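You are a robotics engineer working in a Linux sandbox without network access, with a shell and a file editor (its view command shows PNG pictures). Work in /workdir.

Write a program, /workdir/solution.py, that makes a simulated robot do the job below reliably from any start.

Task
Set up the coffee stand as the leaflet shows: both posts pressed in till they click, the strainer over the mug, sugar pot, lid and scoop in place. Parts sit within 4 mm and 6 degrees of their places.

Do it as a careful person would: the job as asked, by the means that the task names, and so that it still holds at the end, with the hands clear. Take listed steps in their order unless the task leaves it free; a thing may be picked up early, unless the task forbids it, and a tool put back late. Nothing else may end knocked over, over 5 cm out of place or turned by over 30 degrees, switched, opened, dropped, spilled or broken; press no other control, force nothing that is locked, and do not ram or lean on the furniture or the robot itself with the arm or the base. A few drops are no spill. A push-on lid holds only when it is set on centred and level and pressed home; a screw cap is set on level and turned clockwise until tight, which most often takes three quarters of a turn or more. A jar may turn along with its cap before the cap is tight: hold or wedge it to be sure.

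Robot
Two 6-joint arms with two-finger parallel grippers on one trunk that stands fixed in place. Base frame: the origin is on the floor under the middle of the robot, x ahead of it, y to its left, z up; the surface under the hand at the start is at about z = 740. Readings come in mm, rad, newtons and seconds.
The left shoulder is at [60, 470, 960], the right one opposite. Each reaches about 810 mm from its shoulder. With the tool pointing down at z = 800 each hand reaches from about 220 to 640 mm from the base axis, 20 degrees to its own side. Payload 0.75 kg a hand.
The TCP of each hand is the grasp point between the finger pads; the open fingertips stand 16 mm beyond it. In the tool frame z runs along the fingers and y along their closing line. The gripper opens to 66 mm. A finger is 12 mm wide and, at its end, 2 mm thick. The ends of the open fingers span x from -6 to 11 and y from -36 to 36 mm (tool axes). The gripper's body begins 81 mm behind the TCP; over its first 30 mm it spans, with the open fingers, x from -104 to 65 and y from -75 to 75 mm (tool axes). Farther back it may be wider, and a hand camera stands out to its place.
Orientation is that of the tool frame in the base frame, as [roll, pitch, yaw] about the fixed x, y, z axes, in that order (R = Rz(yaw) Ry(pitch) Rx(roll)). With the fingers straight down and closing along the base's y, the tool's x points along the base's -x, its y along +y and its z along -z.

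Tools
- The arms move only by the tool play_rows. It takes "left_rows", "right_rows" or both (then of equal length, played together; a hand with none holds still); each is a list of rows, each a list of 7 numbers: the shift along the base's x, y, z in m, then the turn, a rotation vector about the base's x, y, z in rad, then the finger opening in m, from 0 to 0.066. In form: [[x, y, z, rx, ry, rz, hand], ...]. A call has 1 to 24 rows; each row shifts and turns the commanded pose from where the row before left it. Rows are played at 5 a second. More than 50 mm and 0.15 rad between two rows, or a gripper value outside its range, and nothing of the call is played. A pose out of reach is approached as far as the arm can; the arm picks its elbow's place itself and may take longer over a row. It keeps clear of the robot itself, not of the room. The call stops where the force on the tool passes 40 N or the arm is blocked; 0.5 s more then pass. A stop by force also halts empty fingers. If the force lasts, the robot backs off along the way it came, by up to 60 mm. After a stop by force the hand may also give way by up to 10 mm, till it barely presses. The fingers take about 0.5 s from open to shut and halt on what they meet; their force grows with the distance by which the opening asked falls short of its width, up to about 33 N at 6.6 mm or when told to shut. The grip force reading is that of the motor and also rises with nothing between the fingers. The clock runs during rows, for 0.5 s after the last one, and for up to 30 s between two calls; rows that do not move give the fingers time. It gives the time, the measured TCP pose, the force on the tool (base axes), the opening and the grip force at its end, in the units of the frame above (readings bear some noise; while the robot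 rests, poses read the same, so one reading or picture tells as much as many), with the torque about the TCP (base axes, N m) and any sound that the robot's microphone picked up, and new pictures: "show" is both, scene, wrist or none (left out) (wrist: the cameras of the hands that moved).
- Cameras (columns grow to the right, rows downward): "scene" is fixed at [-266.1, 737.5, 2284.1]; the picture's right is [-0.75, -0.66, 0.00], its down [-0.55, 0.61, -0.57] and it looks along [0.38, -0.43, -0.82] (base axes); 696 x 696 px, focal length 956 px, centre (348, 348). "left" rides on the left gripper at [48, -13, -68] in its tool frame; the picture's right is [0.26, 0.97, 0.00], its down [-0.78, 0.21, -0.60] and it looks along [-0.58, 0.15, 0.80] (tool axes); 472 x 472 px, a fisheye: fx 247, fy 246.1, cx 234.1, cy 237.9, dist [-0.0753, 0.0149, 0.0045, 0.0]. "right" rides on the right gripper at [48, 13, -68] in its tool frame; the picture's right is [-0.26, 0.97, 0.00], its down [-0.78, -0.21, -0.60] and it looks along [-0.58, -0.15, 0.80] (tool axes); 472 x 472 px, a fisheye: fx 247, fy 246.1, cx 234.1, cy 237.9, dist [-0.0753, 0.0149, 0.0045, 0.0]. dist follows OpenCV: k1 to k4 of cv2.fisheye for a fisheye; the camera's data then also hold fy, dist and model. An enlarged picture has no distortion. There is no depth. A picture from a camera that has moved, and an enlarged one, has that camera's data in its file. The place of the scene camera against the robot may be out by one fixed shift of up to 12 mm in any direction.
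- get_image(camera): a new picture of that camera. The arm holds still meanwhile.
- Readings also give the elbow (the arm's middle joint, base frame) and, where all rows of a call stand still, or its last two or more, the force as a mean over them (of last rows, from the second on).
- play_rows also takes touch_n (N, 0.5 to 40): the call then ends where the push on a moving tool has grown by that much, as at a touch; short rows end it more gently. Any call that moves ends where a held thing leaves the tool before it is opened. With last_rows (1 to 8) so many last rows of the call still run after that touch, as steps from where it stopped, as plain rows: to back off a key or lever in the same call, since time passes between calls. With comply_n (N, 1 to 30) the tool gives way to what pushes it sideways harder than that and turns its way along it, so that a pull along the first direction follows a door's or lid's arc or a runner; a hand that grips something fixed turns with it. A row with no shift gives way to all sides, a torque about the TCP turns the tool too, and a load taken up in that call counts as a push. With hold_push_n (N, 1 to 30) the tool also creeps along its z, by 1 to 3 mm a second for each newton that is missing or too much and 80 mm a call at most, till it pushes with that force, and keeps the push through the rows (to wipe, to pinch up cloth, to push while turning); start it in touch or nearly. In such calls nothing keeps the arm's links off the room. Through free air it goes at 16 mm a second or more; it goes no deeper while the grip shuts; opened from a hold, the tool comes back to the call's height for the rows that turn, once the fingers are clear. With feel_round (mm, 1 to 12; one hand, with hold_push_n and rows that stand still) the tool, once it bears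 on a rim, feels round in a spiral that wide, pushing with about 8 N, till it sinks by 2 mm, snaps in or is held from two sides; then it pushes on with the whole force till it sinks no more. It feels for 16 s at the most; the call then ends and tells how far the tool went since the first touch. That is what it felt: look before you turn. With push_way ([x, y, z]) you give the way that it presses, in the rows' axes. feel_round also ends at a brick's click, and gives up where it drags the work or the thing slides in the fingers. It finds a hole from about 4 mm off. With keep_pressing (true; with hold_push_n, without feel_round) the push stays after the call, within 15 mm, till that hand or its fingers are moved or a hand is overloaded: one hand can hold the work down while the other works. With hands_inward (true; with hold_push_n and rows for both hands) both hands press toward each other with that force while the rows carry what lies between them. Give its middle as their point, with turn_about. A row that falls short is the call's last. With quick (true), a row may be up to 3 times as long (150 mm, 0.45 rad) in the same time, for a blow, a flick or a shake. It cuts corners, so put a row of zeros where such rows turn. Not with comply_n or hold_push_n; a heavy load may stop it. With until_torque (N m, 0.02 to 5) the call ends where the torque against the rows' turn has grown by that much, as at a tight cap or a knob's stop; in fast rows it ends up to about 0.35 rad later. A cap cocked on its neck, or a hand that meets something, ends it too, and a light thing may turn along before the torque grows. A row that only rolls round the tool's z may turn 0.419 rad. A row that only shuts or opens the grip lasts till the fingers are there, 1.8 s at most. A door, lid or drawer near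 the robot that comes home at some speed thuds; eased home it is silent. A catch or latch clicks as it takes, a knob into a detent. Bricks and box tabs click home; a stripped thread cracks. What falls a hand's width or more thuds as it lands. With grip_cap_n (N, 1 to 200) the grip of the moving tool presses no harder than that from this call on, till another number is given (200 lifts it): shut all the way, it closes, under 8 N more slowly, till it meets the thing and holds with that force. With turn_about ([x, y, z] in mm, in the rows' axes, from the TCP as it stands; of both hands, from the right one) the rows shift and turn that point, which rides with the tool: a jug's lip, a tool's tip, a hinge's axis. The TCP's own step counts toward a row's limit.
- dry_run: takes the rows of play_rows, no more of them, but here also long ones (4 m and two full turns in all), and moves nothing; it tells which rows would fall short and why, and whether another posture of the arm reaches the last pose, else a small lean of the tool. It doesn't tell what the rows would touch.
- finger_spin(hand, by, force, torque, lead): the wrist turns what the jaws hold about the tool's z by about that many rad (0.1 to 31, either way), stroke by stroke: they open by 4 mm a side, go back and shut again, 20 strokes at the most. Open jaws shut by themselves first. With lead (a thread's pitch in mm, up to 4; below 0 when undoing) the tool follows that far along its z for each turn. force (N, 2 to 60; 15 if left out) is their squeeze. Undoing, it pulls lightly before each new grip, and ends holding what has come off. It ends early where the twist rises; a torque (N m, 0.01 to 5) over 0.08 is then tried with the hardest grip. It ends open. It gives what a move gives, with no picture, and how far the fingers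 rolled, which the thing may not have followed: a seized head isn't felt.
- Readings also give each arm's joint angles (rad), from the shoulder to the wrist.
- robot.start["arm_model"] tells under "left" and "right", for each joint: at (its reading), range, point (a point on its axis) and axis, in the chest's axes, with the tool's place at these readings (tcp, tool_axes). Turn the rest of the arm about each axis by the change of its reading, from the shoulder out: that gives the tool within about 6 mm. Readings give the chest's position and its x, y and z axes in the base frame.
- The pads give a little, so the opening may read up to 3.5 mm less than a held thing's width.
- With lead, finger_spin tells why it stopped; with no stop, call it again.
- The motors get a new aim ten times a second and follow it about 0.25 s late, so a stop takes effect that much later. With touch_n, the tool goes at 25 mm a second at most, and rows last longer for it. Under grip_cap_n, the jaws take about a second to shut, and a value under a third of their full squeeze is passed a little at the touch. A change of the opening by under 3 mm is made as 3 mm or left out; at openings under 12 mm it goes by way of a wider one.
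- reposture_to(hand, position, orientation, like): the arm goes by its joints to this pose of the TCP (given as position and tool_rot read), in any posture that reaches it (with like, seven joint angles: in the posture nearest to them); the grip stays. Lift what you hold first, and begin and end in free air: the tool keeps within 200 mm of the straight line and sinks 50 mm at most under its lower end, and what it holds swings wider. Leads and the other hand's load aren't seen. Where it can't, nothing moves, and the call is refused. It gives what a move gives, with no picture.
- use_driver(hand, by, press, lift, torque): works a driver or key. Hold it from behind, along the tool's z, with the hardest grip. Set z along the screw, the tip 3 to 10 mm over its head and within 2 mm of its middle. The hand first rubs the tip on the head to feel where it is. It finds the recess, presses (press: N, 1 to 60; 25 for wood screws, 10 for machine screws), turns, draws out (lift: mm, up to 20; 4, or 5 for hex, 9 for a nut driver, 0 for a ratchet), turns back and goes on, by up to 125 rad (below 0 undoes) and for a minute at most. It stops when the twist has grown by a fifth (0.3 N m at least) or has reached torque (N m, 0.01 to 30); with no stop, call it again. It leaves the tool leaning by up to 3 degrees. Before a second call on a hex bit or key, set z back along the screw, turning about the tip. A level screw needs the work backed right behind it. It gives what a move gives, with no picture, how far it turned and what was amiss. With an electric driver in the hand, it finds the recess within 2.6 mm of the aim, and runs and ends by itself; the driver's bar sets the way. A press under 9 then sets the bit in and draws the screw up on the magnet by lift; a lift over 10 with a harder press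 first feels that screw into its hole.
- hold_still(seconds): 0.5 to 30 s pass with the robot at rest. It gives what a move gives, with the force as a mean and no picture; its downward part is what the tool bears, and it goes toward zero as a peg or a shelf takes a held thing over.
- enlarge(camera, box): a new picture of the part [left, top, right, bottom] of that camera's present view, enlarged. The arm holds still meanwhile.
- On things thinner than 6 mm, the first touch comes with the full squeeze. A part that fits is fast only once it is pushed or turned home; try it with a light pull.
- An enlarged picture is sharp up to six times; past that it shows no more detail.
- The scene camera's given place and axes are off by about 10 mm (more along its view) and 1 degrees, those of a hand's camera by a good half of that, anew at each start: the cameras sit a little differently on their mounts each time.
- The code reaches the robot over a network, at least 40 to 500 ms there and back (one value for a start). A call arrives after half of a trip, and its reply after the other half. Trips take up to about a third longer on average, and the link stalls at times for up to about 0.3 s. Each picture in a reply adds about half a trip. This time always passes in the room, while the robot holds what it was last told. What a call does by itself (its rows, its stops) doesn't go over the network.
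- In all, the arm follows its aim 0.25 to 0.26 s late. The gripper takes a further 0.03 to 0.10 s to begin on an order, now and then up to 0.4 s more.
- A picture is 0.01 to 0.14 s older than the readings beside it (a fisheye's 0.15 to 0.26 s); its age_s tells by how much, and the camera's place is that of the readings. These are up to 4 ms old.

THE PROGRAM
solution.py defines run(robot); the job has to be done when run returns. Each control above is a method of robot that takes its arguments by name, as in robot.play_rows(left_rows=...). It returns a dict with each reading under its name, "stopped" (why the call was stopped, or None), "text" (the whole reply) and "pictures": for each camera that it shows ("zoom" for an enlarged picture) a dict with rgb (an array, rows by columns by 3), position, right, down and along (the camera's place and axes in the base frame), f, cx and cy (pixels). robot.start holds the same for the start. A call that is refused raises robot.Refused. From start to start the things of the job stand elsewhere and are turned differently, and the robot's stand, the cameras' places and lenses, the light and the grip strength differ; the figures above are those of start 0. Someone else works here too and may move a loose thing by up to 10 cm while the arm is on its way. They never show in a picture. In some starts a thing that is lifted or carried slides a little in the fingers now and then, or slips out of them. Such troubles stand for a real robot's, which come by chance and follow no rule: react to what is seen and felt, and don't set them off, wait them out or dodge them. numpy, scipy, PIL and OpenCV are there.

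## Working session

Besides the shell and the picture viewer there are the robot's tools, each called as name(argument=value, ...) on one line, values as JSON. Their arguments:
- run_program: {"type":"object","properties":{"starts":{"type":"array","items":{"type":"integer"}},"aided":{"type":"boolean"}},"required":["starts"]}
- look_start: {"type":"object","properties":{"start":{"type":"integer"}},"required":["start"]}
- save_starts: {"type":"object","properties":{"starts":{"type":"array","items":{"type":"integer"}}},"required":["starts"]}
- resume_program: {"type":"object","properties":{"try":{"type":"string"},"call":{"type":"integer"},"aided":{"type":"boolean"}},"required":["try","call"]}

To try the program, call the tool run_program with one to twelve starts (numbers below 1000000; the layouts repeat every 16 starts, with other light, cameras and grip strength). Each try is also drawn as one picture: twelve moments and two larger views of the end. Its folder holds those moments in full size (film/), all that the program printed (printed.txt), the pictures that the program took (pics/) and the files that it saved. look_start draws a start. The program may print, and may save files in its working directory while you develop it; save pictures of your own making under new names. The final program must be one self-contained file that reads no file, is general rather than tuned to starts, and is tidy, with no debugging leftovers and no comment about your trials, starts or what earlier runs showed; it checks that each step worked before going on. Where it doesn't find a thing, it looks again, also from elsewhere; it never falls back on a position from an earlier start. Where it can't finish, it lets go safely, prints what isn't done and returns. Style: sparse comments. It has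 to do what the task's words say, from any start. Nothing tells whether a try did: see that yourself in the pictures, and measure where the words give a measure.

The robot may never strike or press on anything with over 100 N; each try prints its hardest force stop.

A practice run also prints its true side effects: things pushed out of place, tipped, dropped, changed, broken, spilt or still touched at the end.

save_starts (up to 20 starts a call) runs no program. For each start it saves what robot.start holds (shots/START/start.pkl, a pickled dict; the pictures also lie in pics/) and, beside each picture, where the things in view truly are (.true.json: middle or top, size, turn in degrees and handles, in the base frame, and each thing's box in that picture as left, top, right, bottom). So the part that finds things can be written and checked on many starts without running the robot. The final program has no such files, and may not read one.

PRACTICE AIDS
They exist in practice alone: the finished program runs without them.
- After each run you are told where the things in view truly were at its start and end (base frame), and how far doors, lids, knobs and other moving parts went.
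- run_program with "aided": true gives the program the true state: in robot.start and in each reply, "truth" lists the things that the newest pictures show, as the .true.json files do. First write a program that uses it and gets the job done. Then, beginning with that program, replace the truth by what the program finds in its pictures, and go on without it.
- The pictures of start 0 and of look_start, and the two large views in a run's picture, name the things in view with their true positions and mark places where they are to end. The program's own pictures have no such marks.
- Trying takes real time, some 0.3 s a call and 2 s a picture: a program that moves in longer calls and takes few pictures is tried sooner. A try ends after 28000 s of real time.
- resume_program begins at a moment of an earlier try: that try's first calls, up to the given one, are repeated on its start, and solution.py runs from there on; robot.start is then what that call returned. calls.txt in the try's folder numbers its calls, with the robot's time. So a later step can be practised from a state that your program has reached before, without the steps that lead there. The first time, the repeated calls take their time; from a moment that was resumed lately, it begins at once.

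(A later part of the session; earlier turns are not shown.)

View /tmp/s204.png

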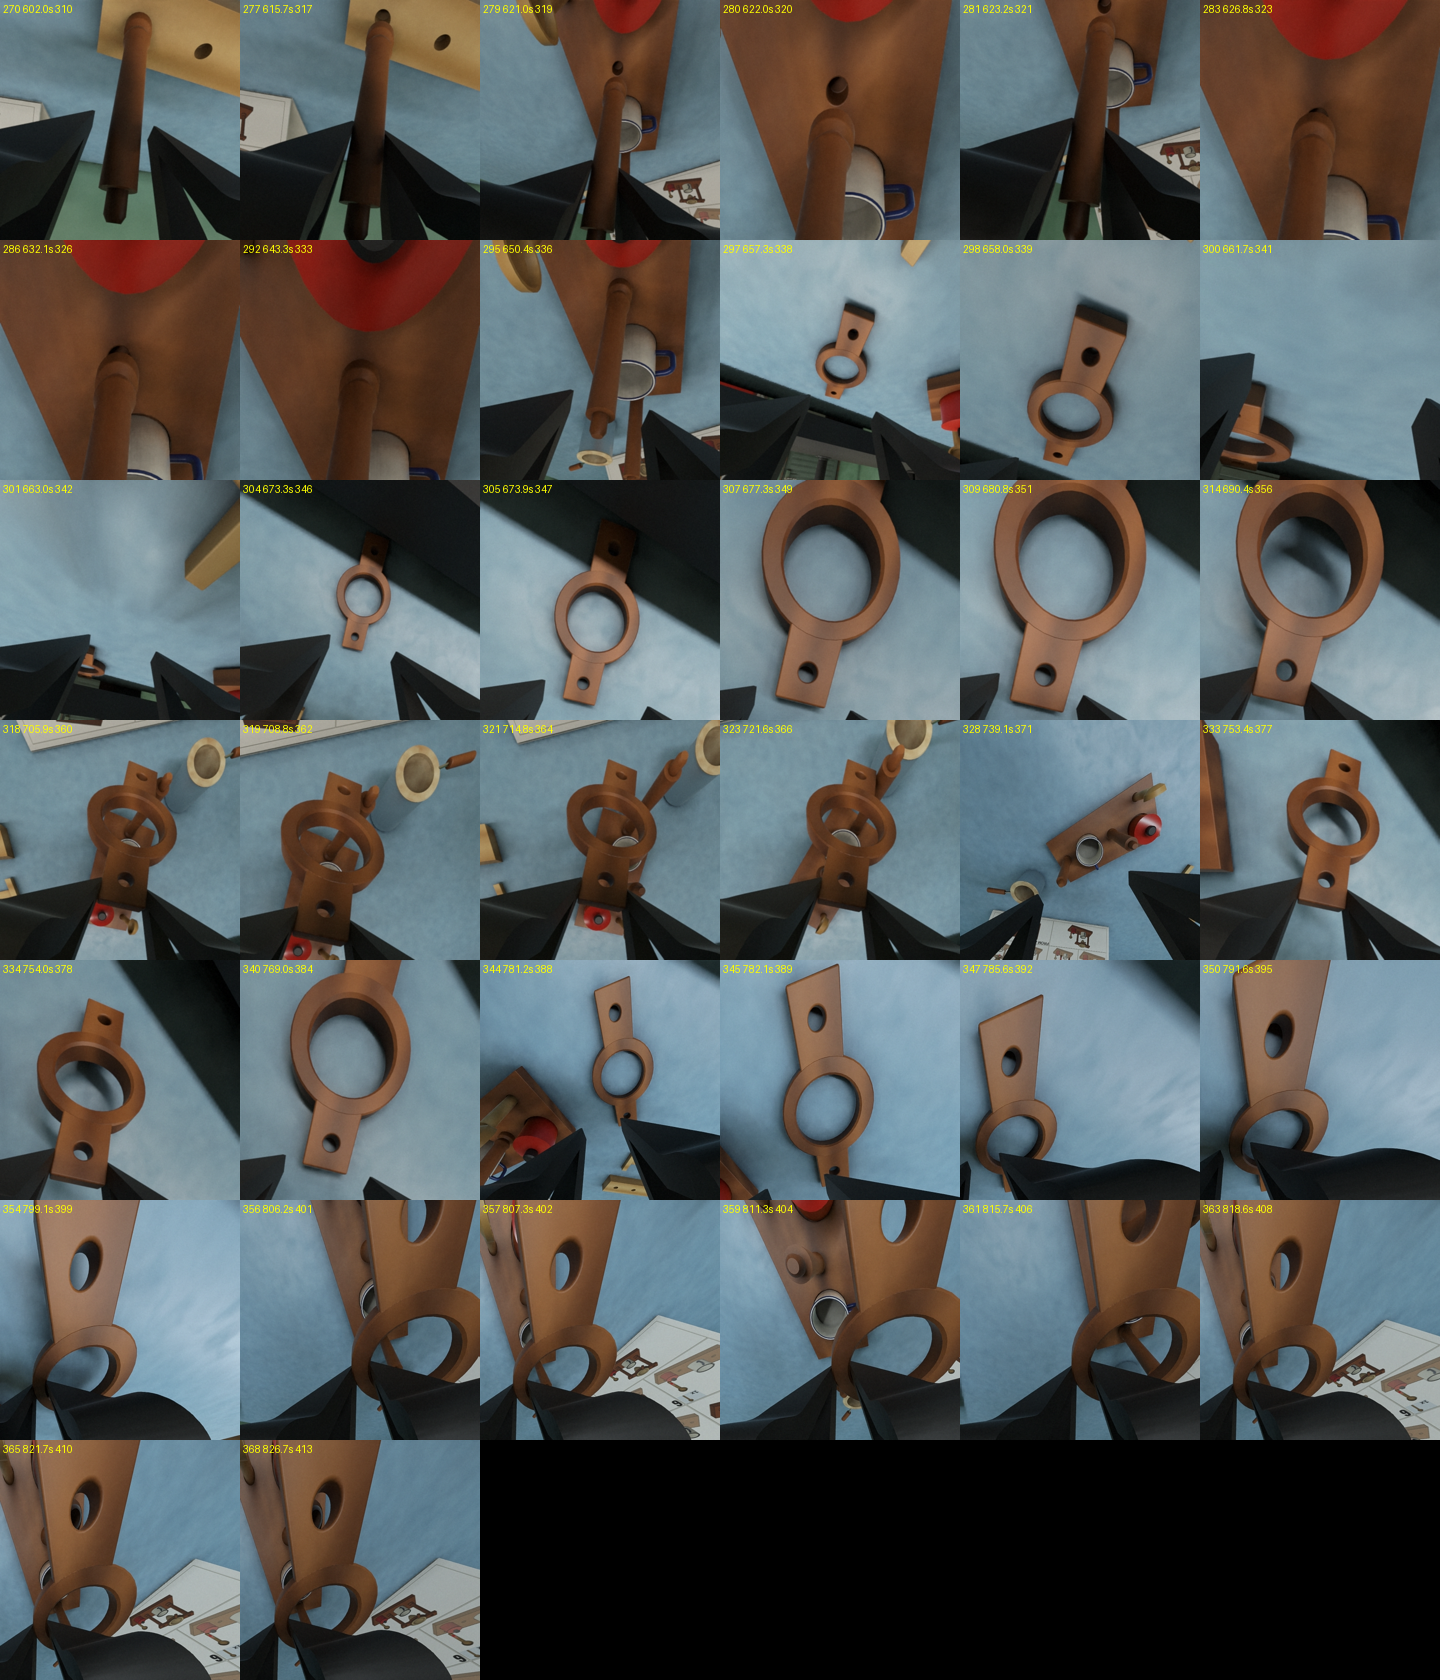

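```bash
cd /workdir; cp solution.py /workdir/dev/final_025.py; cmp solution.py runs/025_start204/solution.py && echo same; cat > solution.py <<'E'
def run(robot):
    print({k: v for k, v in robot.start.items() if k.endswith(('position', 'force', 'opening')) or k in ('clock', 'stopped')})
    print(robot.start.get('text', '')[:600])
    robot.get_image(camera='scene')
E
```

```text
same
```

resume_program(try="025_start204", call=313)

```text
start 204: the program ran to its end; ended at 691 s after 1 calls; force stops 0; side effects: coador yoke is still touched; picture: runs/026_start204/film.png
truly, at the start (base frame, mm): stand base middle [447.0, -73.0, 752.0], turned 151.0 degrees; coffee scoop middle [688.0, 222.0, 746.0], turned -146.0 degrees; enamel mug middle [467.0, -308.0, 768.0], turned 137.0 degrees; sugar pot middle [558.0, -481.0, 763.0], turned -17.0 degrees; sugar pot lid middle [351.0, -360.0, 753.0], turned -46.0 degrees; ring yoke middle [319.0, 152.0, 746.0], turned 11.0 degrees; flannel strainer middle [591.0, -279.0, 796.0], turned 5.0 degrees; turned post middle [576.0, 217.0, 827.0], turned -97.0 degrees; yoke rest middle [465.0, 200.0, 746.0], turned -90.0 degrees; strainer beaker middle [589.0, -256.0, 780.0], turned -65.0 degrees; peg block middle [576.0, 217.0, 751.0], turned -97.0 degrees
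truly, at the end (base frame, mm): stand base middle [447.0, -72.0, 752.0], turned 151.0 degrees; coffee scoop middle [355.0, -63.0, 800.0], turned 151.0 degrees; enamel mug middle [483.0, -81.0, 786.0], turned 152.0 degrees; sugar pot middle [385.0, -17.0, 781.0], turned -112.0 degrees; sugar pot lid middle [384.0, -17.0, 811.0], turned -136.0 degrees; ring yoke middle [240.0, 177.0, 767.0], turned 10.0 degrees; flannel strainer middle [591.0, -279.0, 796.0], turned 5.0 degrees; turned post middle [427.0, -61.0, 829.0], turned -154.0 degrees; turned post middle [529.0, -117.0, 829.0], turned -68.0 degrees; yoke rest middle [465.0, 200.0, 746.0], turned -90.0 degrees; peg block middle [573.0, 218.0, 751.0], turned -96.0 degrees
{'stopped': None, 'clock': 690.0, 'left_position': [313.6, 188.5, 777.8], 'left_contact_force': [3.4, -2.8, -5.0], 'left_mean force': [4.48, -3.27, -4.94], 'left_opening': 31.2, 'left_gripper_force': 32.6, 'right_position': [317.3, -495.5, 1141.9], 'right_contact_force': [0.1, -0.5, 0.6], 'right_mean force': [-0.03, -0.12, 0.01], 'right_opening': 45.8, 'right_gripper_force': 0.0, 'chest position': [-0.1, 0.0, 959.9]}
clock: 690.0
left_position: [313.6, 188.5, 777.8]
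left_tool_rot: [-3.138, -0.505, -2.932]
left_contact_force: [3.4, -2.8, -5.0]
left_mean force: [4.48, -3.27, -4.94]
left_wrist_torque: [-0.09, -0.31, 0.12]
left_opening: 31.2
left_gripper_force: 32.6
left_joint angles: [0.644, 0.63, 0.0, 1.735, 0.412, 1.154, 0.611]
left_elbow: [240.0, 335.1, 1166.9]
right_position: [317.3, -495.5, 1141.9]
right_tool_rot: [-3.141, -0.009, 3.042]
right_contact_force: [0.1, -0.5, 0.6]
right_mean force: [-0.03, -0.12, 0.01]
right_wrist_torque: [0.03, -0.04, -0.01]
right_opening: 45.8
right_gripper_force: 0.0
right_
```

resume_program(try="025_start204", call=315)

```text
start 204: the program ran to its end; ended at 699 s after 1 calls; force stops 0; side effects: coador yoke is still touched; picture: runs/027_start204/film.png
truly, at the start (base frame, mm): stand base middle [447.0, -73.0, 752.0], turned 151.0 degrees; coffee scoop middle [688.0, 222.0, 746.0], turned -146.0 degrees; enamel mug middle [467.0, -308.0, 768.0], turned 137.0 degrees; sugar pot middle [558.0, -481.0, 763.0], turned -17.0 degrees; sugar pot lid middle [351.0, -360.0, 753.0], turned -46.0 degrees; ring yoke middle [319.0, 152.0, 746.0], turned 11.0 degrees; flannel strainer middle [591.0, -279.0, 796.0], turned 5.0 degrees; turned post middle [576.0, 217.0, 827.0], turned -97.0 degrees; yoke rest middle [465.0, 200.0, 746.0], turned -90.0 degrees; strainer beaker middle [589.0, -256.0, 780.0], turned -65.0 degrees; peg block middle [576.0, 217.0, 751.0], turned -97.0 degrees
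truly, at the end (base frame, mm): stand base middle [447.0, -72.0, 752.0], turned 151.0 degrees; coffee scoop middle [355.0, -63.0, 800.0], turned 151.0 degrees; enamel mug middle [483.0, -81.0, 786.0], turned 152.0 degrees; sugar pot middle [385.0, -17.0, 781.0], turned -112.0 degrees; sugar pot lid middle [384.0, -17.0, 811.0], turned -136.0 degrees; ring yoke middle [404.0, 257.0, 889.0], turned -91.0 degrees; flannel strainer middle [591.0, -279.0, 796.0], turned 5.0 degrees; turned post middle [427.0, -61.0, 829.0], turned -154.0 degrees; turned post middle [529.0, -117.0, 829.0], turned -68.0 degrees; yoke rest middle [465.0, 200.0, 746.0], turned -90.0 degrees; peg block middle [573.0, 218.0, 751.0], turned -96.0 degrees
{'stopped': None, 'clock': 698.2, 'left_position': [400.2, 188.8, 925.7], 'left_contact_force': [-7.2, 7.1, -0.7], 'left_opening': 31.2, 'left_gripper_force': 32.7, 'right_position': [317.4, -495.4, 1141.6], 'right_contact_force': [-0.5, -0.1, 0.4], 'right_opening': 45.8, 'right_gripper_force': 0.0, 'chest position': [-0.1, 0.0, 959.9]}
clock: 698.2
left_position: [400.2, 188.8, 925.7]
left_tool_rot: [-3.138, -0.484, 1.572]
left_contact_force: [-7.2, 7.1, -0.7]
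left_wrist_torque: [0.09, 0.13, 0.08]
left_opening: 31.2
left_gripper_force: 32.7
left_joint angles: [0.833, 0.588, 0.0, 1.232, -0.318, 1.689, -0.716]
left_elbow: [205.0, 310.1, 1176.9]
right_position: [317.4, -495.4, 1141.6]
right_tool_rot: [-3.141, -0.009, 3.042]
right_contact_force: [-0.5, -0.1, 0.4]
right_wrist_torque: [0.01, -0.02, 0.02]
right_opening: 45.8
right_gripper_force: 0.0
right_joint angles: [-0.099, -0.293, 0.0, 1.604, 0.002, 1.84, 0.0]
right_elbow: [30
```

resume_program(try="025_start204", call=317)

```text
start 204: the program ran to its end; ended at 706 s after 1 calls; force stops 0; side effects: coador yoke is still touched; picture: runs/028_start204/film.png
truly, at the start (base frame, mm): stand base middle [447.0, -73.0, 752.0], turned 151.0 degrees; coffee scoop middle [688.0, 222.0, 746.0], turned -146.0 degrees; enamel mug middle [467.0, -308.0, 768.0], turned 137.0 degrees; sugar pot middle [558.0, -481.0, 763.0], turned -17.0 degrees; sugar pot lid middle [351.0, -360.0, 753.0], turned -46.0 degrees; ring yoke middle [319.0, 152.0, 746.0], turned 11.0 degrees; flannel strainer middle [591.0, -279.0, 796.0], turned 5.0 degrees; turned post middle [576.0, 217.0, 827.0], turned -97.0 degrees; yoke rest middle [465.0, 200.0, 746.0], turned -90.0 degrees; strainer beaker middle [589.0, -256.0, 780.0], turned -65.0 degrees; peg block middle [576.0, 217.0, 751.0], turned -97.0 degrees
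truly, at the end (base frame, mm): stand base middle [446.0, -74.0, 757.0], turned 151.0 degrees; coffee scoop middle [351.0, -71.0, 801.0], turned 151.0 degrees; enamel mug middle [481.0, -85.0, 791.0], turned 152.0 degrees; sugar pot middle [383.0, -21.0, 787.0], turned -112.0 degrees; sugar pot lid middle [381.0, -24.0, 817.0], turned -136.0 degrees; ring yoke middle [476.0, -80.0, 932.0], turned 153.0 degrees; flannel strainer middle [591.0, -279.0, 796.0], turned 5.0 degrees; turned post middle [422.0, -69.0, 833.0], turned -154.0 degrees; turned post middle [524.0, -125.0, 833.0], turned -68.0 degrees; strainer beaker middle [589.0, -256.0, 780.0], turned -65.0 degrees; yoke rest middle [465.0, 200.0, 746.0], turned -90.0 degrees; peg block middle [573.0, 218.0, 751.0], turned -96.0 degrees; coffee stand leaflet middle [818.0, -173.0, 873.0], turned -87.0 degrees
{'stopped': None, 'clock': 705.5, 'left_position': [415.3, -49.1, 971.2], 'left_contact_force': [-3.2, 6.9, -0.3], 'left_mean force': [-2.3, 6.78, -0.6], 'left_opening': 31.2, 'left_gripper_force': 32.6, 'right_position': [317.3, -495.5, 1141.9], 'right_contact_force': [0.1, -0.5, 0.6], 'right_mean force': [-0.05, -0.12, -0.02], 'right_opening': 45.8, 'right_gripper_force': 0.0, 'chest position': [-0.1, 0.0, 959.9]}
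clock: 705.5
left_position: [415.3, -49.1, 971.2]
left_tool_rot: [3.112, -0.487, -0.443]
left_contact_force: [-3.2, 6.9, -0.3]
left_mean force: [-2.3, 6.78, -0.6]
left_wrist_torque: [0.32, 0.03, 0.35]
left_opening: 31.2
left_gripper_force: 32.6
left_joint angles: [1.047, 0.744, 0.0, 0.803, -0.264, 1.18, -2.496]
left_elbow: [184.0, 256.1, 1139.9]
right_position: [317.3, -495.5, 1141.9]
right_tool_rot: [-3.141, -0.009, 3.042]
right_contact_force: [0.1, -0.5, 0.6]
right_mean force: [-0.05, -0.12, -0.02]
right_wrist_torque: [0.03, -0.04, -0.01]
right_opening: 45.8
right_gripper_force: 0.0
right_jo
```

```bash
cd /workdir; cp dev/final_025.py solution.py; wc -l src/*; cat src/h_job.py
```

```text
   100 src/a_geom.py
   155 src/b_shape.py
   115 src/c_parts.py
   222 src/d_view.py
   265 src/e_arm.py
   602 src/f_world.py
   450 src/g_plan.py
   613 src/h_job.py
  2522 total


# ---------------------------------------------------------------- the job

# Where the left hand stands to look over the table: x, y, z, heading, lean and roll. The right one mirrors it.
LOOKOUTS = [(300, 400, 1070, 0, -5, 0), (510, 390, 1040, -25, 5, 25), (450, 150, 1020, -20, 0, -10), (270, 130, 1040, -45, -8, 10)]
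FURTHER_LOOKOUTS = [(580, 260, 1000, 10, 15, 0), (540, 520, 1020, -50, 0, 0), (330, 0, 990, -20, 15, 0), (300, 330, 1020, -90, 0, 30)]
# Shifts for new tries at a hole: along the line of sight, where a picture tells least, and across it.
ASIDE = np.array([(0, 0, 0), (0, 0, 0), (-1.6, 0, 0), (1.6, 0, 0), (0, 1.4, 0), (0, -1.4, 0), (-3.3, 0, 0), (3.3, 0, 0),
                  (0, 2.9, 0), (0, -2.9, 0)])


class Stuck(Exception):
    """A step cannot be done."""


class NoRoute(Stuck):
    """No chain of carries leads there, as things stand."""


class Job:
    def __init__(self, robot):
        self.arms = [Arm(robot, side) for side in ("left", "right")]
        self.world = World(self.arms)
        self.shunned, self.troubles = [], {}

    @contextlib.contextmanager
    def attempt(self):
        """Ends at a setback, which the next attempt is to make good."""
        try:
            yield
        except Setback as setback:
            note("SETBACK", setback)
            if isinstance(setback, Lost):
                self.forget(setback.thing)

    def lookout(self, arm, place):
        x, y, z, heading, lean, roll = place
        R = rot_z(-arm.sign * heading * DEG) @ rot_y(-lean * DEG) @ DOWN @ rot_z(arm.sign * roll * DEG)
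        return arm.solve(pose(R, (x, -arm.sign * y, z)))

    def finger_view(self, arm):
        return arm.shoot(apply(arm.tool, [p for side in (1, -1) for p in finger_corners(arm.opening, side, -8, 30)]))

    def survey(self):
        """Looks over the table from above, calibrating each camera by its fingers on the way."""
        w, views = self.world, []
        for arm in self.arms * 2:
            if np.abs(arm.q - PARK).max() > 0.1:
                with self.attempt():
                    arm.send([arm.aim + arm.inverse(shifted(arm.read, max(0.0, 1060 - arm.read[2, 3]) * Z)) - arm.q])
                with self.attempt():
                    arm.resync(PARK)
        for arm in self.arms:
            wide, close = [], []
            for k, place in enumerate(LOOKOUTS):
                arm.grip = 30 if k == 1 else OPEN
                arm.go(np.linspace(arm.q, self.lookout(arm, place), 8)[1:], rest=4)
                wide.append(arm.shoot())
                if k < 2:
                    close.append(self.finger_view(arm))
            arm.go(np.linspace(arm.q, PARK, 8)[1:])
            w.balance_white(arm, wide)
            for view in wide + close:
                view.develop()
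            for view in close:
                w.sight_fingers(view)
            views += wide
        w.find_all(views)

    # ------------------------------------------------------------ going and looking

    def park(self, arm):
        if np.abs(arm.q - PARK).max() > 0.1:
            arm.go(find_way(self.world, arm, PARK), rest=0)
            arm.resync(PARK)

    def travel(self, arm, T):
        q = arm.solve(T)
        if not within(q):
            raise Setback("the %s arm cannot reach that far" % arm.side)
        self.park(self.arms[arm is self.arms[0]])
        arm.go(find_way(self.world, arm, q), 30 if arm.held else 40, 4)
        self.world.drift(arm)

    def above(self, arm, T, heights):
        """The first of these heights over T that the arm reaches with room to spare."""
        room = self.world.room()
        for height in heights:
            U = shifted(T, height * Z)
            if np.isfinite(strain(arm, U)) and room.hand_gap(arm, arm.solve(U), arm.grip) > 8:
                return U
        return T

    def frame(self, arm, *clouds, margin=8.0):
        P = np.vstack(clouds)
        return arm.shoot(np.vstack([P + d for d in np.vstack([np.eye(3), -np.eye(3)]) * margin]))

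    def check_scene(self, view, *but):
        """Looks anew for each thing in the view that is not where it was."""
        w = self.world
        for thing in w.known(*but, w.leaflet, w.beaker):
            if not thing.holder and view.inside(view.project(thing.middle), 25) and w.sight(view, thing) is False:
                if thing.quality < 0.3 and not thing.support:
                    w.look_for(thing, [view], thing.middle, 1.3)

    def forget(self, thing):
        """Gives up a thing's place, or the belief that it is in the hand."""
        arm = thing.holder
        if thing.T is not None:
            thing.last = Spot(thing.pose)
        thing.T = thing.holder = thing.support = None
        thing.depth, thing.astray = 0.0, thing in self.world.parts
        if arm:
            arm.held = None
            with contextlib.suppress(Setback):
                arm.set_grip(thing.grip.opening, 3)
                arm.glide(arm.tool @ pose(p=-thing.grip.standoff * Z))

    def stands(self):
        """The free hands' lookouts."""
        return [(arm, arm.tool_at(self.lookout(arm, place))) for arm in self.arms for place in LOOKOUTS + FURTHER_LOOKOUTS
                if not arm.held]

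    def seats(self, thing):
        """The holes and recesses that may have caught a lost part."""
        w, goal = self.world, thing.goal
        seats = [goal] if goal and all(guide.T is not None for guide in goal.guides) else []
        return seats + (w.sockets(w.base, w.block) if thing.kind in (POST, SCOOP) else [])

    def search(self, thing):
        """Looks over the table for a thing whose place is not known. A part has to be seen close up from two sides."""
        w, stands, close = self.world, self.stands(), []
        inquiry = Inquiry(w, thing, self.seats(thing))
        point = apply(thing.last.T, thing.kind.mid) if thing.last else np.array([500, 0, TABLE_Z])
        while stands:
            arm, T = stands.pop(np.argmin([oversight(T, point) for _, T in stands]))
            with self.attempt():
                arm.grip = OPEN
                self.travel(arm, T)
                view = arm.shoot()
                self.check_scene(view)
                if thing not in w.parts:
                    if w.look_for(thing, [view], least=1.2):
                        return
                elif inquiry.consider([view], False):
                    close = [self.frame(arm, apply(inquiry.guess[0], thing.kind.hull), margin=22)] + close[:2]
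                    votes = sorted(inquiry.consider(close, True) + [0, 0])
                    if votes[-2] > (0.3 if len(stands) > 11 else 0.2):
                        thing.astray = True
                        return inquiry.conclude(close)
                    if votes[-1] > 0.3:
                        point = apply(inquiry.guess[0], thing.kind.mid)
        thing.last = None

    def locate(self, *needed):
        """Searches for these things, where they are not known, and for whatever has gone missing."""
        for thing in self.world.things:
            if thing.T is None and (thing.last or thing in needed):
                self.search(thing)
            if thing.T is None and thing in needed:
                raise Stuck("the %s is nowhere to be seen" % thing.name)

    def watch(self, arm, thing, margin):
        """A close look at a thing that is about to be taken."""
        w, before = self.world, thing.T
        view = self.frame(arm, thing.cloud, margin=margin)
        if thing is w.scoop:
            w.turn_over(view, thing)
        seen = w.sight(view, thing, least=0.5 if margin > 5 else 0.35)
        if seen is False and (thing.support or not w.look_for(thing, [view, arm.shoot()], thing.middle, 1.25)):
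            raise Lost(thing)
        if seen and thing.kind.handle and margin > 8:
            w.aim_handle(thing, [view])
        change = between(before, thing.T)
        if thing.snug and margin > 5:
            raise Replan("the %s is in its place after all" % thing.name)
        if norm(change[:3]) > 25 or (thing.kind.fold and norm(change[3:]) > 0.25):
            raise Replan("the %s lies elsewhere" % thing.name)

    def watch_held(self, arm, view):
        """Updates where the held thing sits in the fingers."""
        w, thing = self.world, arm.held
        w.follow_slip(view, thing)
        for slack, least, gate in ((0.15, 0.5, 12), (1.5, 0.5, 30), (12, 0.56, 40)):
            w.slacken(thing, slack * np.array([0.4, 0.08, 0.5, 0.004, 0.015, 0.005]))
            if w.sight(view, thing, least=least, gate=gate) is not False:
                break

    # ------------------------------------------------------------ taking and leaving

    def take(self, thing, leg):
        """Brings the fingers round the thing, guided by the hand's camera, and shuts them."""
        w, arm, grip = self.world, leg.arm, leg.grip
        local = inv(thing.T) @ leg.pick

        def target(back):
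            return thing.T @ local @ pose(p=-back * Z)

        arm.grip = grip.opening
        self.travel(arm, self.above(arm, target(grip.standoff), (80, 55, 30)))
        self.check_scene(arm.shoot(), thing)
        self.watch(arm, thing, 20)
        self.travel(arm, target(grip.standoff))
        self.watch(arm, thing, 8)
        try:
            arm.settle(target(grip.standoff), near=1.5, tilt=0.03)
            arm.glide(target(7), touch_n=24)
            self.watch(arm, thing, 5)
            arm.settle(target(5), near=1.2, tilt=0.05)
            arm.close_in(target(0))
            if headroom(target(0), grip.opening)[0] < -1:  # a tipped hand has room to sink only when half shut
                arm.set_grip(grip.width + 3, 3)
            if norm(between(arm.tool, target(0))[:3]) > 2 or arm.grip < grip.opening:
                arm.close_in(target(-0.5))
            if grip.dip:
                arm.close_in(shifted(target(0), -grip.dip * Z))
            note("  at", between(arm.tool, target(0))[:3], arm.force)
            arm.set_grip(0, 5)
            if abs(arm.opening - grip.width + 1) > 4 or arm.opening < 0.3:
                raise Setback("the fingers shut to %.0f mm on the %s" % (arm.opening, thing.name))
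        except Setback:
            arm.set_grip(grip.opening, 3)
            arm.glide(arm.tool @ pose(p=-grip.standoff * Z))
            raise
        if thing.rest is HANGING:
            w.put(w.beaker, flat_pose(*thing.T[:2, 3], TABLE_Z), (1, 1, 1, 0.01, 0.01, 0.01), BEAKER.rests[0], by=arm)
        T = inv(arm.tool) @ thing.T
        T[1, 3] -= (T @ local)[1, 3]
        w.put(thing, T, np.full(6, 1e-3), holder=arm)
        w.slacken(thing, IN_HAND)
        arm.held, arm.width, thing.grip = thing, arm.opening, grip

    def pick(self, thing, leg):
        arm, lift = leg.arm, Spot(thing.T, None, thing.depth).lift
        self.take(thing, leg)
        thing.depth = 0.0
        arm.glide(shifted(arm.tool, lift * Z), 8)
        self.watch_held(arm, self.frame(arm, thing.cloud))

    def place(self, thing, leg):
        w, arm, spot = self.world, leg.arm, leg.spot
        twist = inv(spot.T) @ leg.drop @ thing.T

        def target(up):
            return shifted(spot.T @ twist, up * Z) @ inv(thing.T)

        def look(wide=False):
            ring = apply(spot.T, [(x, y, spot.depth) for x in (-40, 40) for y in (-40, 40)])
            low = thing.cloud[thing.cloud[:, 2] < thing.cloud[:, 2].min() + (70 if thing.kind is POST else 110)]
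            view = arm.shoot() if wide else self.frame(arm, low, ring)
            self.watch_held(arm, view)
            for guide in spot.guides:
                if w.sight(view, guide) is False and wide and guide.quality < 0.3 and guide in (w.base, w.block):
                    raise Lost(guide)

        self.travel(arm, self.above(arm, target(spot.lift), (30, 15)))
        if spot.support:
            look(True)
            look()
            if isinstance(spot, Stroke):
                return self.draw(arm, thing, spot, target, look)
            if isinstance(spot, Bridge):
                self.peek(arm, target(spot.lift + 8), 45 * spot.T[:3, 1], look)
            if spot.depth > 20:
                arm.settle(target(spot.depth + 9), thing.T[:3, 3], 1.5)
                look()
            self.insert(arm, thing, spot, target, look)
        else:
            view = arm.shoot()
            self.check_scene(view)
            self.watch_held(arm, self.frame(arm, thing.cloud))
            low = max(-0.5, -headroom(target(0), arm.opening)[0])
            arm.settle(target(low + 4.5), thing.T[:3, 3], 2.0, 0.025)
            arm.close_in(target(low), thing.T[:3, 3])
        self.let_go(arm, spot)

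    def peek(self, arm, T, across, look):
        """Looks from either side of T at what the held thing hides there."""
        room = self.world.room()
        for U in (shifted(T, across), shifted(T, -across)):
            if np.isfinite(strain(arm, U)) and room.hand_gap(arm, arm.solve(U), arm.opening) > 10:
                arm.glide(U, 15, 4)
                look(True)
        arm.glide(T, 15, 0)

    def insert(self, arm, thing, spot, target, look):
        """Lowers the held thing into its spot. Where it stands up on the rim, it is lifted and tried a little aside."""
        def height():
            return thing.pose[2, 3] - spot.T[2, 3]

        entry, tilt = min(spot.depth, 20), 0.012 if thing.kind is YOKE else 0.025
        sight = (thing.pose - arm.tool @ arm.camera)[:2, 3]
        for aside in ASIDE @ rot_z(math.atan2(sight[1], sight[0])).T:
            self.watch_held(arm, self.frame(arm, thing.cloud))
            arm.settle(shifted(target(entry + 9), aside), thing.T[:3, 3], 3.0, tilt)
            look()
            trim = arm.trim.copy()
            for up in (5.5, 3):
                arm.close_in(shifted(target(entry + up), aside), thing.T[:3, 3], 0.7)
                note("  stair", height() - entry, (thing.pose[:3, 3] - spot.T[:3, 3] - aside)[:2])
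            look()
            foot = thing.T[:3, 3]
            if norm((thing.pose[:3, 3] - spot.T[:3, 3] - aside)[:2]) > 0.9 or height() > entry + 4.2:
                arm.close_in(shifted(target(entry + 1.7), aside), foot, 0.7)
                note("  stair", height() - entry, (thing.pose[:3, 3] - spot.T[:3, 3] - aside)[:2])
            if height() > entry + 4.2:  # it has touched early, so the arm fell short for no fault of its own
                arm.trim = trim
            else:
                arm.close_in(shifted(target(entry - 5), aside), foot)
            if -2.3 <= height() - entry < -0.9:
                note("  nudge", height() - entry)
                arm.close_in(shifted(target(entry - 9), aside), foot)
            note("entry", height() - entry, (thing.pose[:3, 3] - spot.T[:3, 3])[:2], arm.force)
            if height() < entry - 2.3:
                down = shifted(target(0), (thing.pose[:3, 3] - spot.T[:3, 3]) * [1, 1, 0])
                arm.follow(arm.line(shifted(down, -1.5 * Z)), 4, 2)
                note("down", height(), arm.force)
                if height() > 2.2 and thing.kind is STRAINER:
                    arm.close_in(down, foot)
                elif height() > 2.2 and thing.kind is not POST:
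                    arm.press(down, foot, -6 * Z)
                    note("pressed", height(), arm.force)
                if height() < (5.5 if thing.kind in (POST, STRAINER) else 2.8):
                    break
            if thing.fast:
                break
            arm.inch(foot, max(5.0, entry + 9 - height()) * Z)
        else:
            arm.glide(shifted(arm.tool, 15 * Z))
            raise Setback("the %s does not go in" % thing.name)
        if spot.clicks and not thing.fast:
            self.push_home(arm, thing, down, (11, 16, 22))
        elif spot is thing.goal and thing.kind in (LID, STRAINER):
            self.centre(arm, thing, target, look)
        arm.relax()
        look()
        note("seen", between(spot.T, thing.pose) * [1, 1, 1, 57, 57, 57])

    def centre(self, arm, thing, target, look):
        """Lifts the held thing a little and sets it down anew, till it sits in the middle of its play."""
        for _ in range(3):
            look()
            note("  centre", (thing.pose - thing.goal.T)[:3, 3], arm.force)
            if not 1.4 < norm((thing.pose - thing.goal.T)[:2, 3]) < 4.8 or thing.quality < 0.6:
                return
            for up, learn in ((5, 0.7), (3, 0), (-1, 0)):
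                arm.close_in(target(up), thing.T[:3, 3], learn)

    def push_home(self, arm, post, T, forces):
        """Presses the post in with growing force till it clicks, or slides in the fingers."""
        for force in forces:
            stopped = arm.press(T, post.T[:3, 3], -force * Z)
            note("press", force, arm.tool[2, 3] - T[2, 3], arm.force, stopped, post.fast)
            if post.fast or stopped or arm.tool[2, 3] < T[2, 3] - 5:
                break

    def draw(self, arm, post, stroke, target, look):
        """Lowers the post's foot behind a thing and pulls that along."""
        w, thing, foot, way = self.world, stroke.support, post.T[:3, 3], unit(stroke.pull)
        arm.settle(target(10), foot, 2.0, 0.025)
        look()
        for up in (4, 0):
            arm.close_in(target(up), foot, 0.7)
        start = post.pose[:3, 3]
        arm.follow(arm.line(shifted(target(0), stroke.pull)), 5, 3, touch_n=20)
        note("drawn", post.pose[:3, 3] - start, post.pose[2, 3] - TABLE_Z, arm.force)
        drawn = max(0.0, (post.pose[:3, 3] - start) @ way - 10)
        w.put(thing, shifted(thing.T, way * drawn), (8, 8, 1, 0.01, 0.01, 0.3), thing.rest, by=arm)
        arm.glide(shifted(arm.tool, 30 * Z - 10 * way), 8)
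        w.look_for(thing, [self.frame(arm, thing.cloud, margin=35)], thing.middle, 1.25)

    def let_go(self, arm, spot):
        w, thing = self.world, arm.held
        T, grip = thing.pose, thing.grip
        arm.held = None
        arm.set_grip(grip.opening, 4)
        thing.depth, thing.astray = spot.depth, not spot.support and spot.rest is None
        doubt = np.array([1, 1, 1, 0.03, 0.03, 0.04]) * (1 + 2 * thing.astray)
        w.put(thing, spot.T if thing.fast else T, doubt, spot.rest, support=spot.support, by=arm)
        thing.level()
        arm.glide(arm.tool @ pose(p=-grip.standoff * Z), 8, 4)
        view = self.frame(arm, thing.cloud, margin=25)
        for guide in spot.guides:
            w.sight(view, guide)
        if spot.support and not thing.fast:
            thing.T = spot.settled(thing.T)
            thing.seat = inv(spot.support.T) @ thing.T
        if thing is w.scoop:
            w.turn_over(view, thing)
        if w.sight(view, thing) is False and not thing.fast:
            raise Lost(thing)

    def press_again(self, post):
        """Presses on the shoulder of a post that stands in its hole but has not clicked."""
        w = self.world
        leg = find_route(w, w.room(post), post, [post.goal], [], self.shunned, pin_grips() + grips_of(POST))
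        if not leg:
            raise NoRoute("no hand gets at the post to press it")
        self.shunned.append((leg.arm, leg.pick))
        self.take(post, leg)
        self.push_home(leg.arm, post, shifted(leg.arm.tool, -3 * Z), (13, 19, 25, 31))
        leg.arm.relax()
        self.watch_held(leg.arm, self.frame(leg.arm, post.cloud))
        self.let_go(leg.arm, post.goal)

    # ------------------------------------------------------------ routes

    def stops(self, thing, room):
        """Where the thing may wait between two grips."""
        w, upset = self.world, thing.astray and thing.rest is None
        stops = table_spots(w, thing, room, thing.kind.rests + thing.kind.falls * upset)
        if thing.kind is STRAINER and w.beaker.T is not None:
            stops += Spot(pose(p=BEAKER_TOP * Z), w.beaker, SOCK).turns(0)
        if thing.kind is POST:
            stops += w.sockets(w.base, w.block)
        if thing.kind is SCOOP:
            stops += [turn for spot in w.sockets(w.base, w.block) for turn in spot.turns(0.5)[::2]]
        return stops

    def plan(self, thing, goals, without=()):
        """The first leg of a route to one of the goals, or None."""
        room = self.world.room(thing, *without)
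        route = functools.partial(find_route, self.world, room, thing, shunned=self.shunned)
        leg = route(goals, [])
        if not goals or (leg and leg.cost < REGRIP + 0.3 + min(goal.toll for goal in goals)):
            return leg
        stops = self.stops(thing, room)
        if thing.kind.fold == 1 and thing.goal in goals:
            stops += thing.goal.turns(0)
        upset = thing.astray and thing.goal in goals and tilt_of(thing.pose) > 100 * DEG
        brinks = table_spots(self.world, thing, room, thing.kind.brinks * upset)
        for gap in (2.5, -3) if thing.tight or thing.holder else (2.5,):
            leg = route(goals, stops, least_gap=gap) or leg or (route(brinks, stops, least_gap=gap) if brinks else None)
            if leg:
                return leg
        return None

    def carry(self, thing, goals):
        """Takes the thing to one of the goals, by as many legs and new tries as that needs."""
        for tried in range(16):
            with self.attempt():
                self.locate(thing, *(guide for goal in goals for guide in goal.guides))
                if thing.fast or (tried and any(goal.holds(thing) for goal in goals)):
                    return
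                leg, held = self.plan(thing, goals), bool(thing.holder)
                if not leg:
                    raise NoRoute("no hand can bring the %s there" % thing.name)
                try:
                    (self.place if held else self.pick)(thing, leg)
                except Setback as setback:
                    if not isinstance(setback, (Replan, Lost)):
                        self.shunned.append((leg.arm, leg.drop if held else leg.pick))
                    raise
                if held and leg.spot in goals:
                    self.shunned += [(leg.arm, leg.drop)] * (leg.spot is thing.goal and not thing.snug)
                    return
        raise Stuck("the %s did not get there" % thing.name)

    def places_aside(self, other, leg):
        """The stops at which the other thing leaves the leg's route free."""
        return [spot for spot in self.stops(other, self.world.room(other)) if leg.passes(apply(spot.T, other.kind.cloud))]

    def make_room(self, thing):
        """Moves one or two other loose parts aside, if that opens a route for the thing."""
        ends = thing.middle, thing.goal.T[:3, 3]
        gaps = {part: min(norm((part.middle - end)[:2]) for end in ends) for part in self.world.parts
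                if part is not thing and part.T is not None and not part.done and not part.fast}
        loose = sorted((part for part in gaps if gaps[part] < 320), key=gaps.get)[:4]
        if not loose or not self.plan(thing, [thing.goal], loose):
            return False
        for group in [*itertools.combinations(loose, 1), *itertools.combinations(loose, 2)]:
            leg = self.plan(thing, [thing.goal], group)
            for other in group if leg else ():
                places = self.places_aside(other, leg) if not leg.passes(other.cloud) else []
                if places and self.plan(other, places):
                    self.carry(other, places)
                    return True
        return False

    def rake(self, thing):
        """Draws a thing that no hand can take into reach, with a loose post for a rake."""
        w = self.world
        if thing.cloud[:, 2].min() > TABLE_Z + 5 or self.plan(thing, self.stops(thing, w.room(thing))):
            return False
        goals = strokes(w, thing)
        legs = {post: self.plan(post, goals) for post in w.posts if post is not thing and post.T is not None and not post.fast}
        post = min(filter(legs.get, legs), key=lambda post: legs[post].cost, default=None)
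        if post:
            self.carry(post, goals)
            leg = self.plan(thing, [thing.goal])
            self.carry(post, (leg and self.places_aside(post, leg)) or w.sockets(w.block, w.base))
        return bool(post)

    def open_route(self, thing):
        """Moves other parts aside, failing that lets the hand pass closer, and failing that rakes."""
        if self.make_room(thing):
            return True
        tight, thing.tight = thing.tight, True
        return not tight or self.rake(thing)

    def set_down(self):
        """Frees the hands: to a proper stop if they can, else onto whatever lies below."""
        for arm in self.arms:
            if arm.held:
                with contextlib.suppress(Stuck):
                    self.carry(arm.held, self.stops(arm.held, self.world.room()))
            if arm.held:
                room, P = self.world.room(), arm.held.cloud
                drop = (P[:, 2] - np.maximum(room.heights[room.cells(P)], TABLE_Z)).min()
                with self.attempt():
                    arm.glide(shifted(arm.tool, -max(0, min(drop, *headroom(arm.tool, arm.opening))) * Z), 8)
            if arm.held:
                self.forget(arm.held)

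    # ------------------------------------------------------------ the steps

    def steps(self):
        """The leaflet's steps, as a part and its goal."""
        w, floor, left = self.world, BASE_TOP - RECESS, self.arms[0].shoulder
        yield w.mug, Spot(flat_pose(*MUG_SPOT, floor), w.base, RECESS)
        yield w.pot, Spot(flat_pose(*POT_SPOT, floor), w.base, RECESS)
        yield w.lid, Spot(flat_pose(0, 0, POT_TOP - LID_PLUG), w.pot, LID_PLUG)
        yield w.scoop, Spot(flat_pose(*SCOOP_SPOT, BASE_TOP - SCOOP_HOLE), w.base, SCOOP_HOLE)
        self.locate(w.base)
        holes, posts = [Spot(flat_pose(*hole, BASE_TOP - PEG), w.base, PEG, clicks=True) for hole in POST_SPOTS], list(w.posts)
        for hole in sorted(holes, key=lambda hole: -norm(hole.T[:3, 3] - left)):
            posts.sort(key=lambda post: (not hole.holds(post, 8), any(other.holds(post, 8) for other in holes),
                                         np.inf if post.T is None else norm(post.middle - left)))
            yield posts.pop(0), hole
        yield w.yoke, Bridge(w.base, w.posts)
        yield w.strainer, Cradle(w.base, w.yoke)

    def finish(self, thing):
        """Works at one step till the part is seen in its place."""
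        thing.checked = False
        for tried in range(8):
            with self.attempt():
                self.locate(thing, *thing.goal.guides)
                if thing.snug or (thing.done and tried > 2):
                    break
                try:
                    if thing.goal.clicks and not thing.fast and thing.goal.holds(thing, 6):
                        self.press_again(thing)
                    else:
                        self.carry(thing, [thing.goal])
                except NoRoute:
                    if thing.holder:
                        self.set_down()
                    elif not self.open_route(thing):
                        raise
        if not thing.done:
            raise Stuck("it would not stay in its place")
        thing.checked = True

    def inspect(self):
        """Looks at the stand with each hand, and gives up the place of a part that neither sees there."""
        w = self.world
        misses = {part: 0 for part in w.parts if part.done}
        for arm in self.arms if misses else ():
            with self.attempt():
                arm.grip = OPEN
                self.travel(arm, min((T for other, T in self.stands() if other is arm), key=lambda T: oversight(T, w.base.middle)))
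                view = self.frame(arm, w.base.cloud, *(part.cloud for part in misses), margin=15)
                w.sight(view, w.base)
                for part in misses:
                    seen = w.sight(view, part)
                    misses[part] += -1 if seen else seen is False and part.quality < 0.3
        for part in misses:
            if misses[part] > 0:
                self.forget(part)

    def work(self):
        self.survey()
        for _ in range(3):
            for thing, goal in self.steps():
                thing.goal = goal
                ready = all(guide.fast or guide.goal.holds(guide, 6) for guide in goal.guides if guide.goal)
                if ready and not thing.done and not any(part.support is thing for part in self.world.parts if thing.T is not None):
                    try:
                        self.finish(thing)
                        note("=====", thing.name)
                    except Stuck as stuck:
                        note("=====", thing.name, stuck)
                        self.troubles[thing] = stuck
                        self.set_down()
            self.inspect()
            if all(part.done for part in self.world.parts):
                return

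    def withdraw(self):
        self.set_down()
        for arm in self.arms * 2:
            with self.attempt():
                self.park(arm)


def oversight(T, point):
    """How far a point lies from the middle of what a hand at the lookout T sees."""
    return norm((apply(T, (-80, 0, 280)) - point)[:2])


def run(robot):
    job = Job(robot)
    try:
        job.work()
    except (Setback, Stuck, ArithmeticError, ValueError) as trouble:
        note('=====', 'ABORT', traceback.format_exc())
        print("Stopped:", trouble)
    job.withdraw()
    for part in job.world.parts:
        if not part.done:
            print("Not done: the %s (%s)" % (part.name, job.troubles.get(part, "it was not seen in its place")))
```

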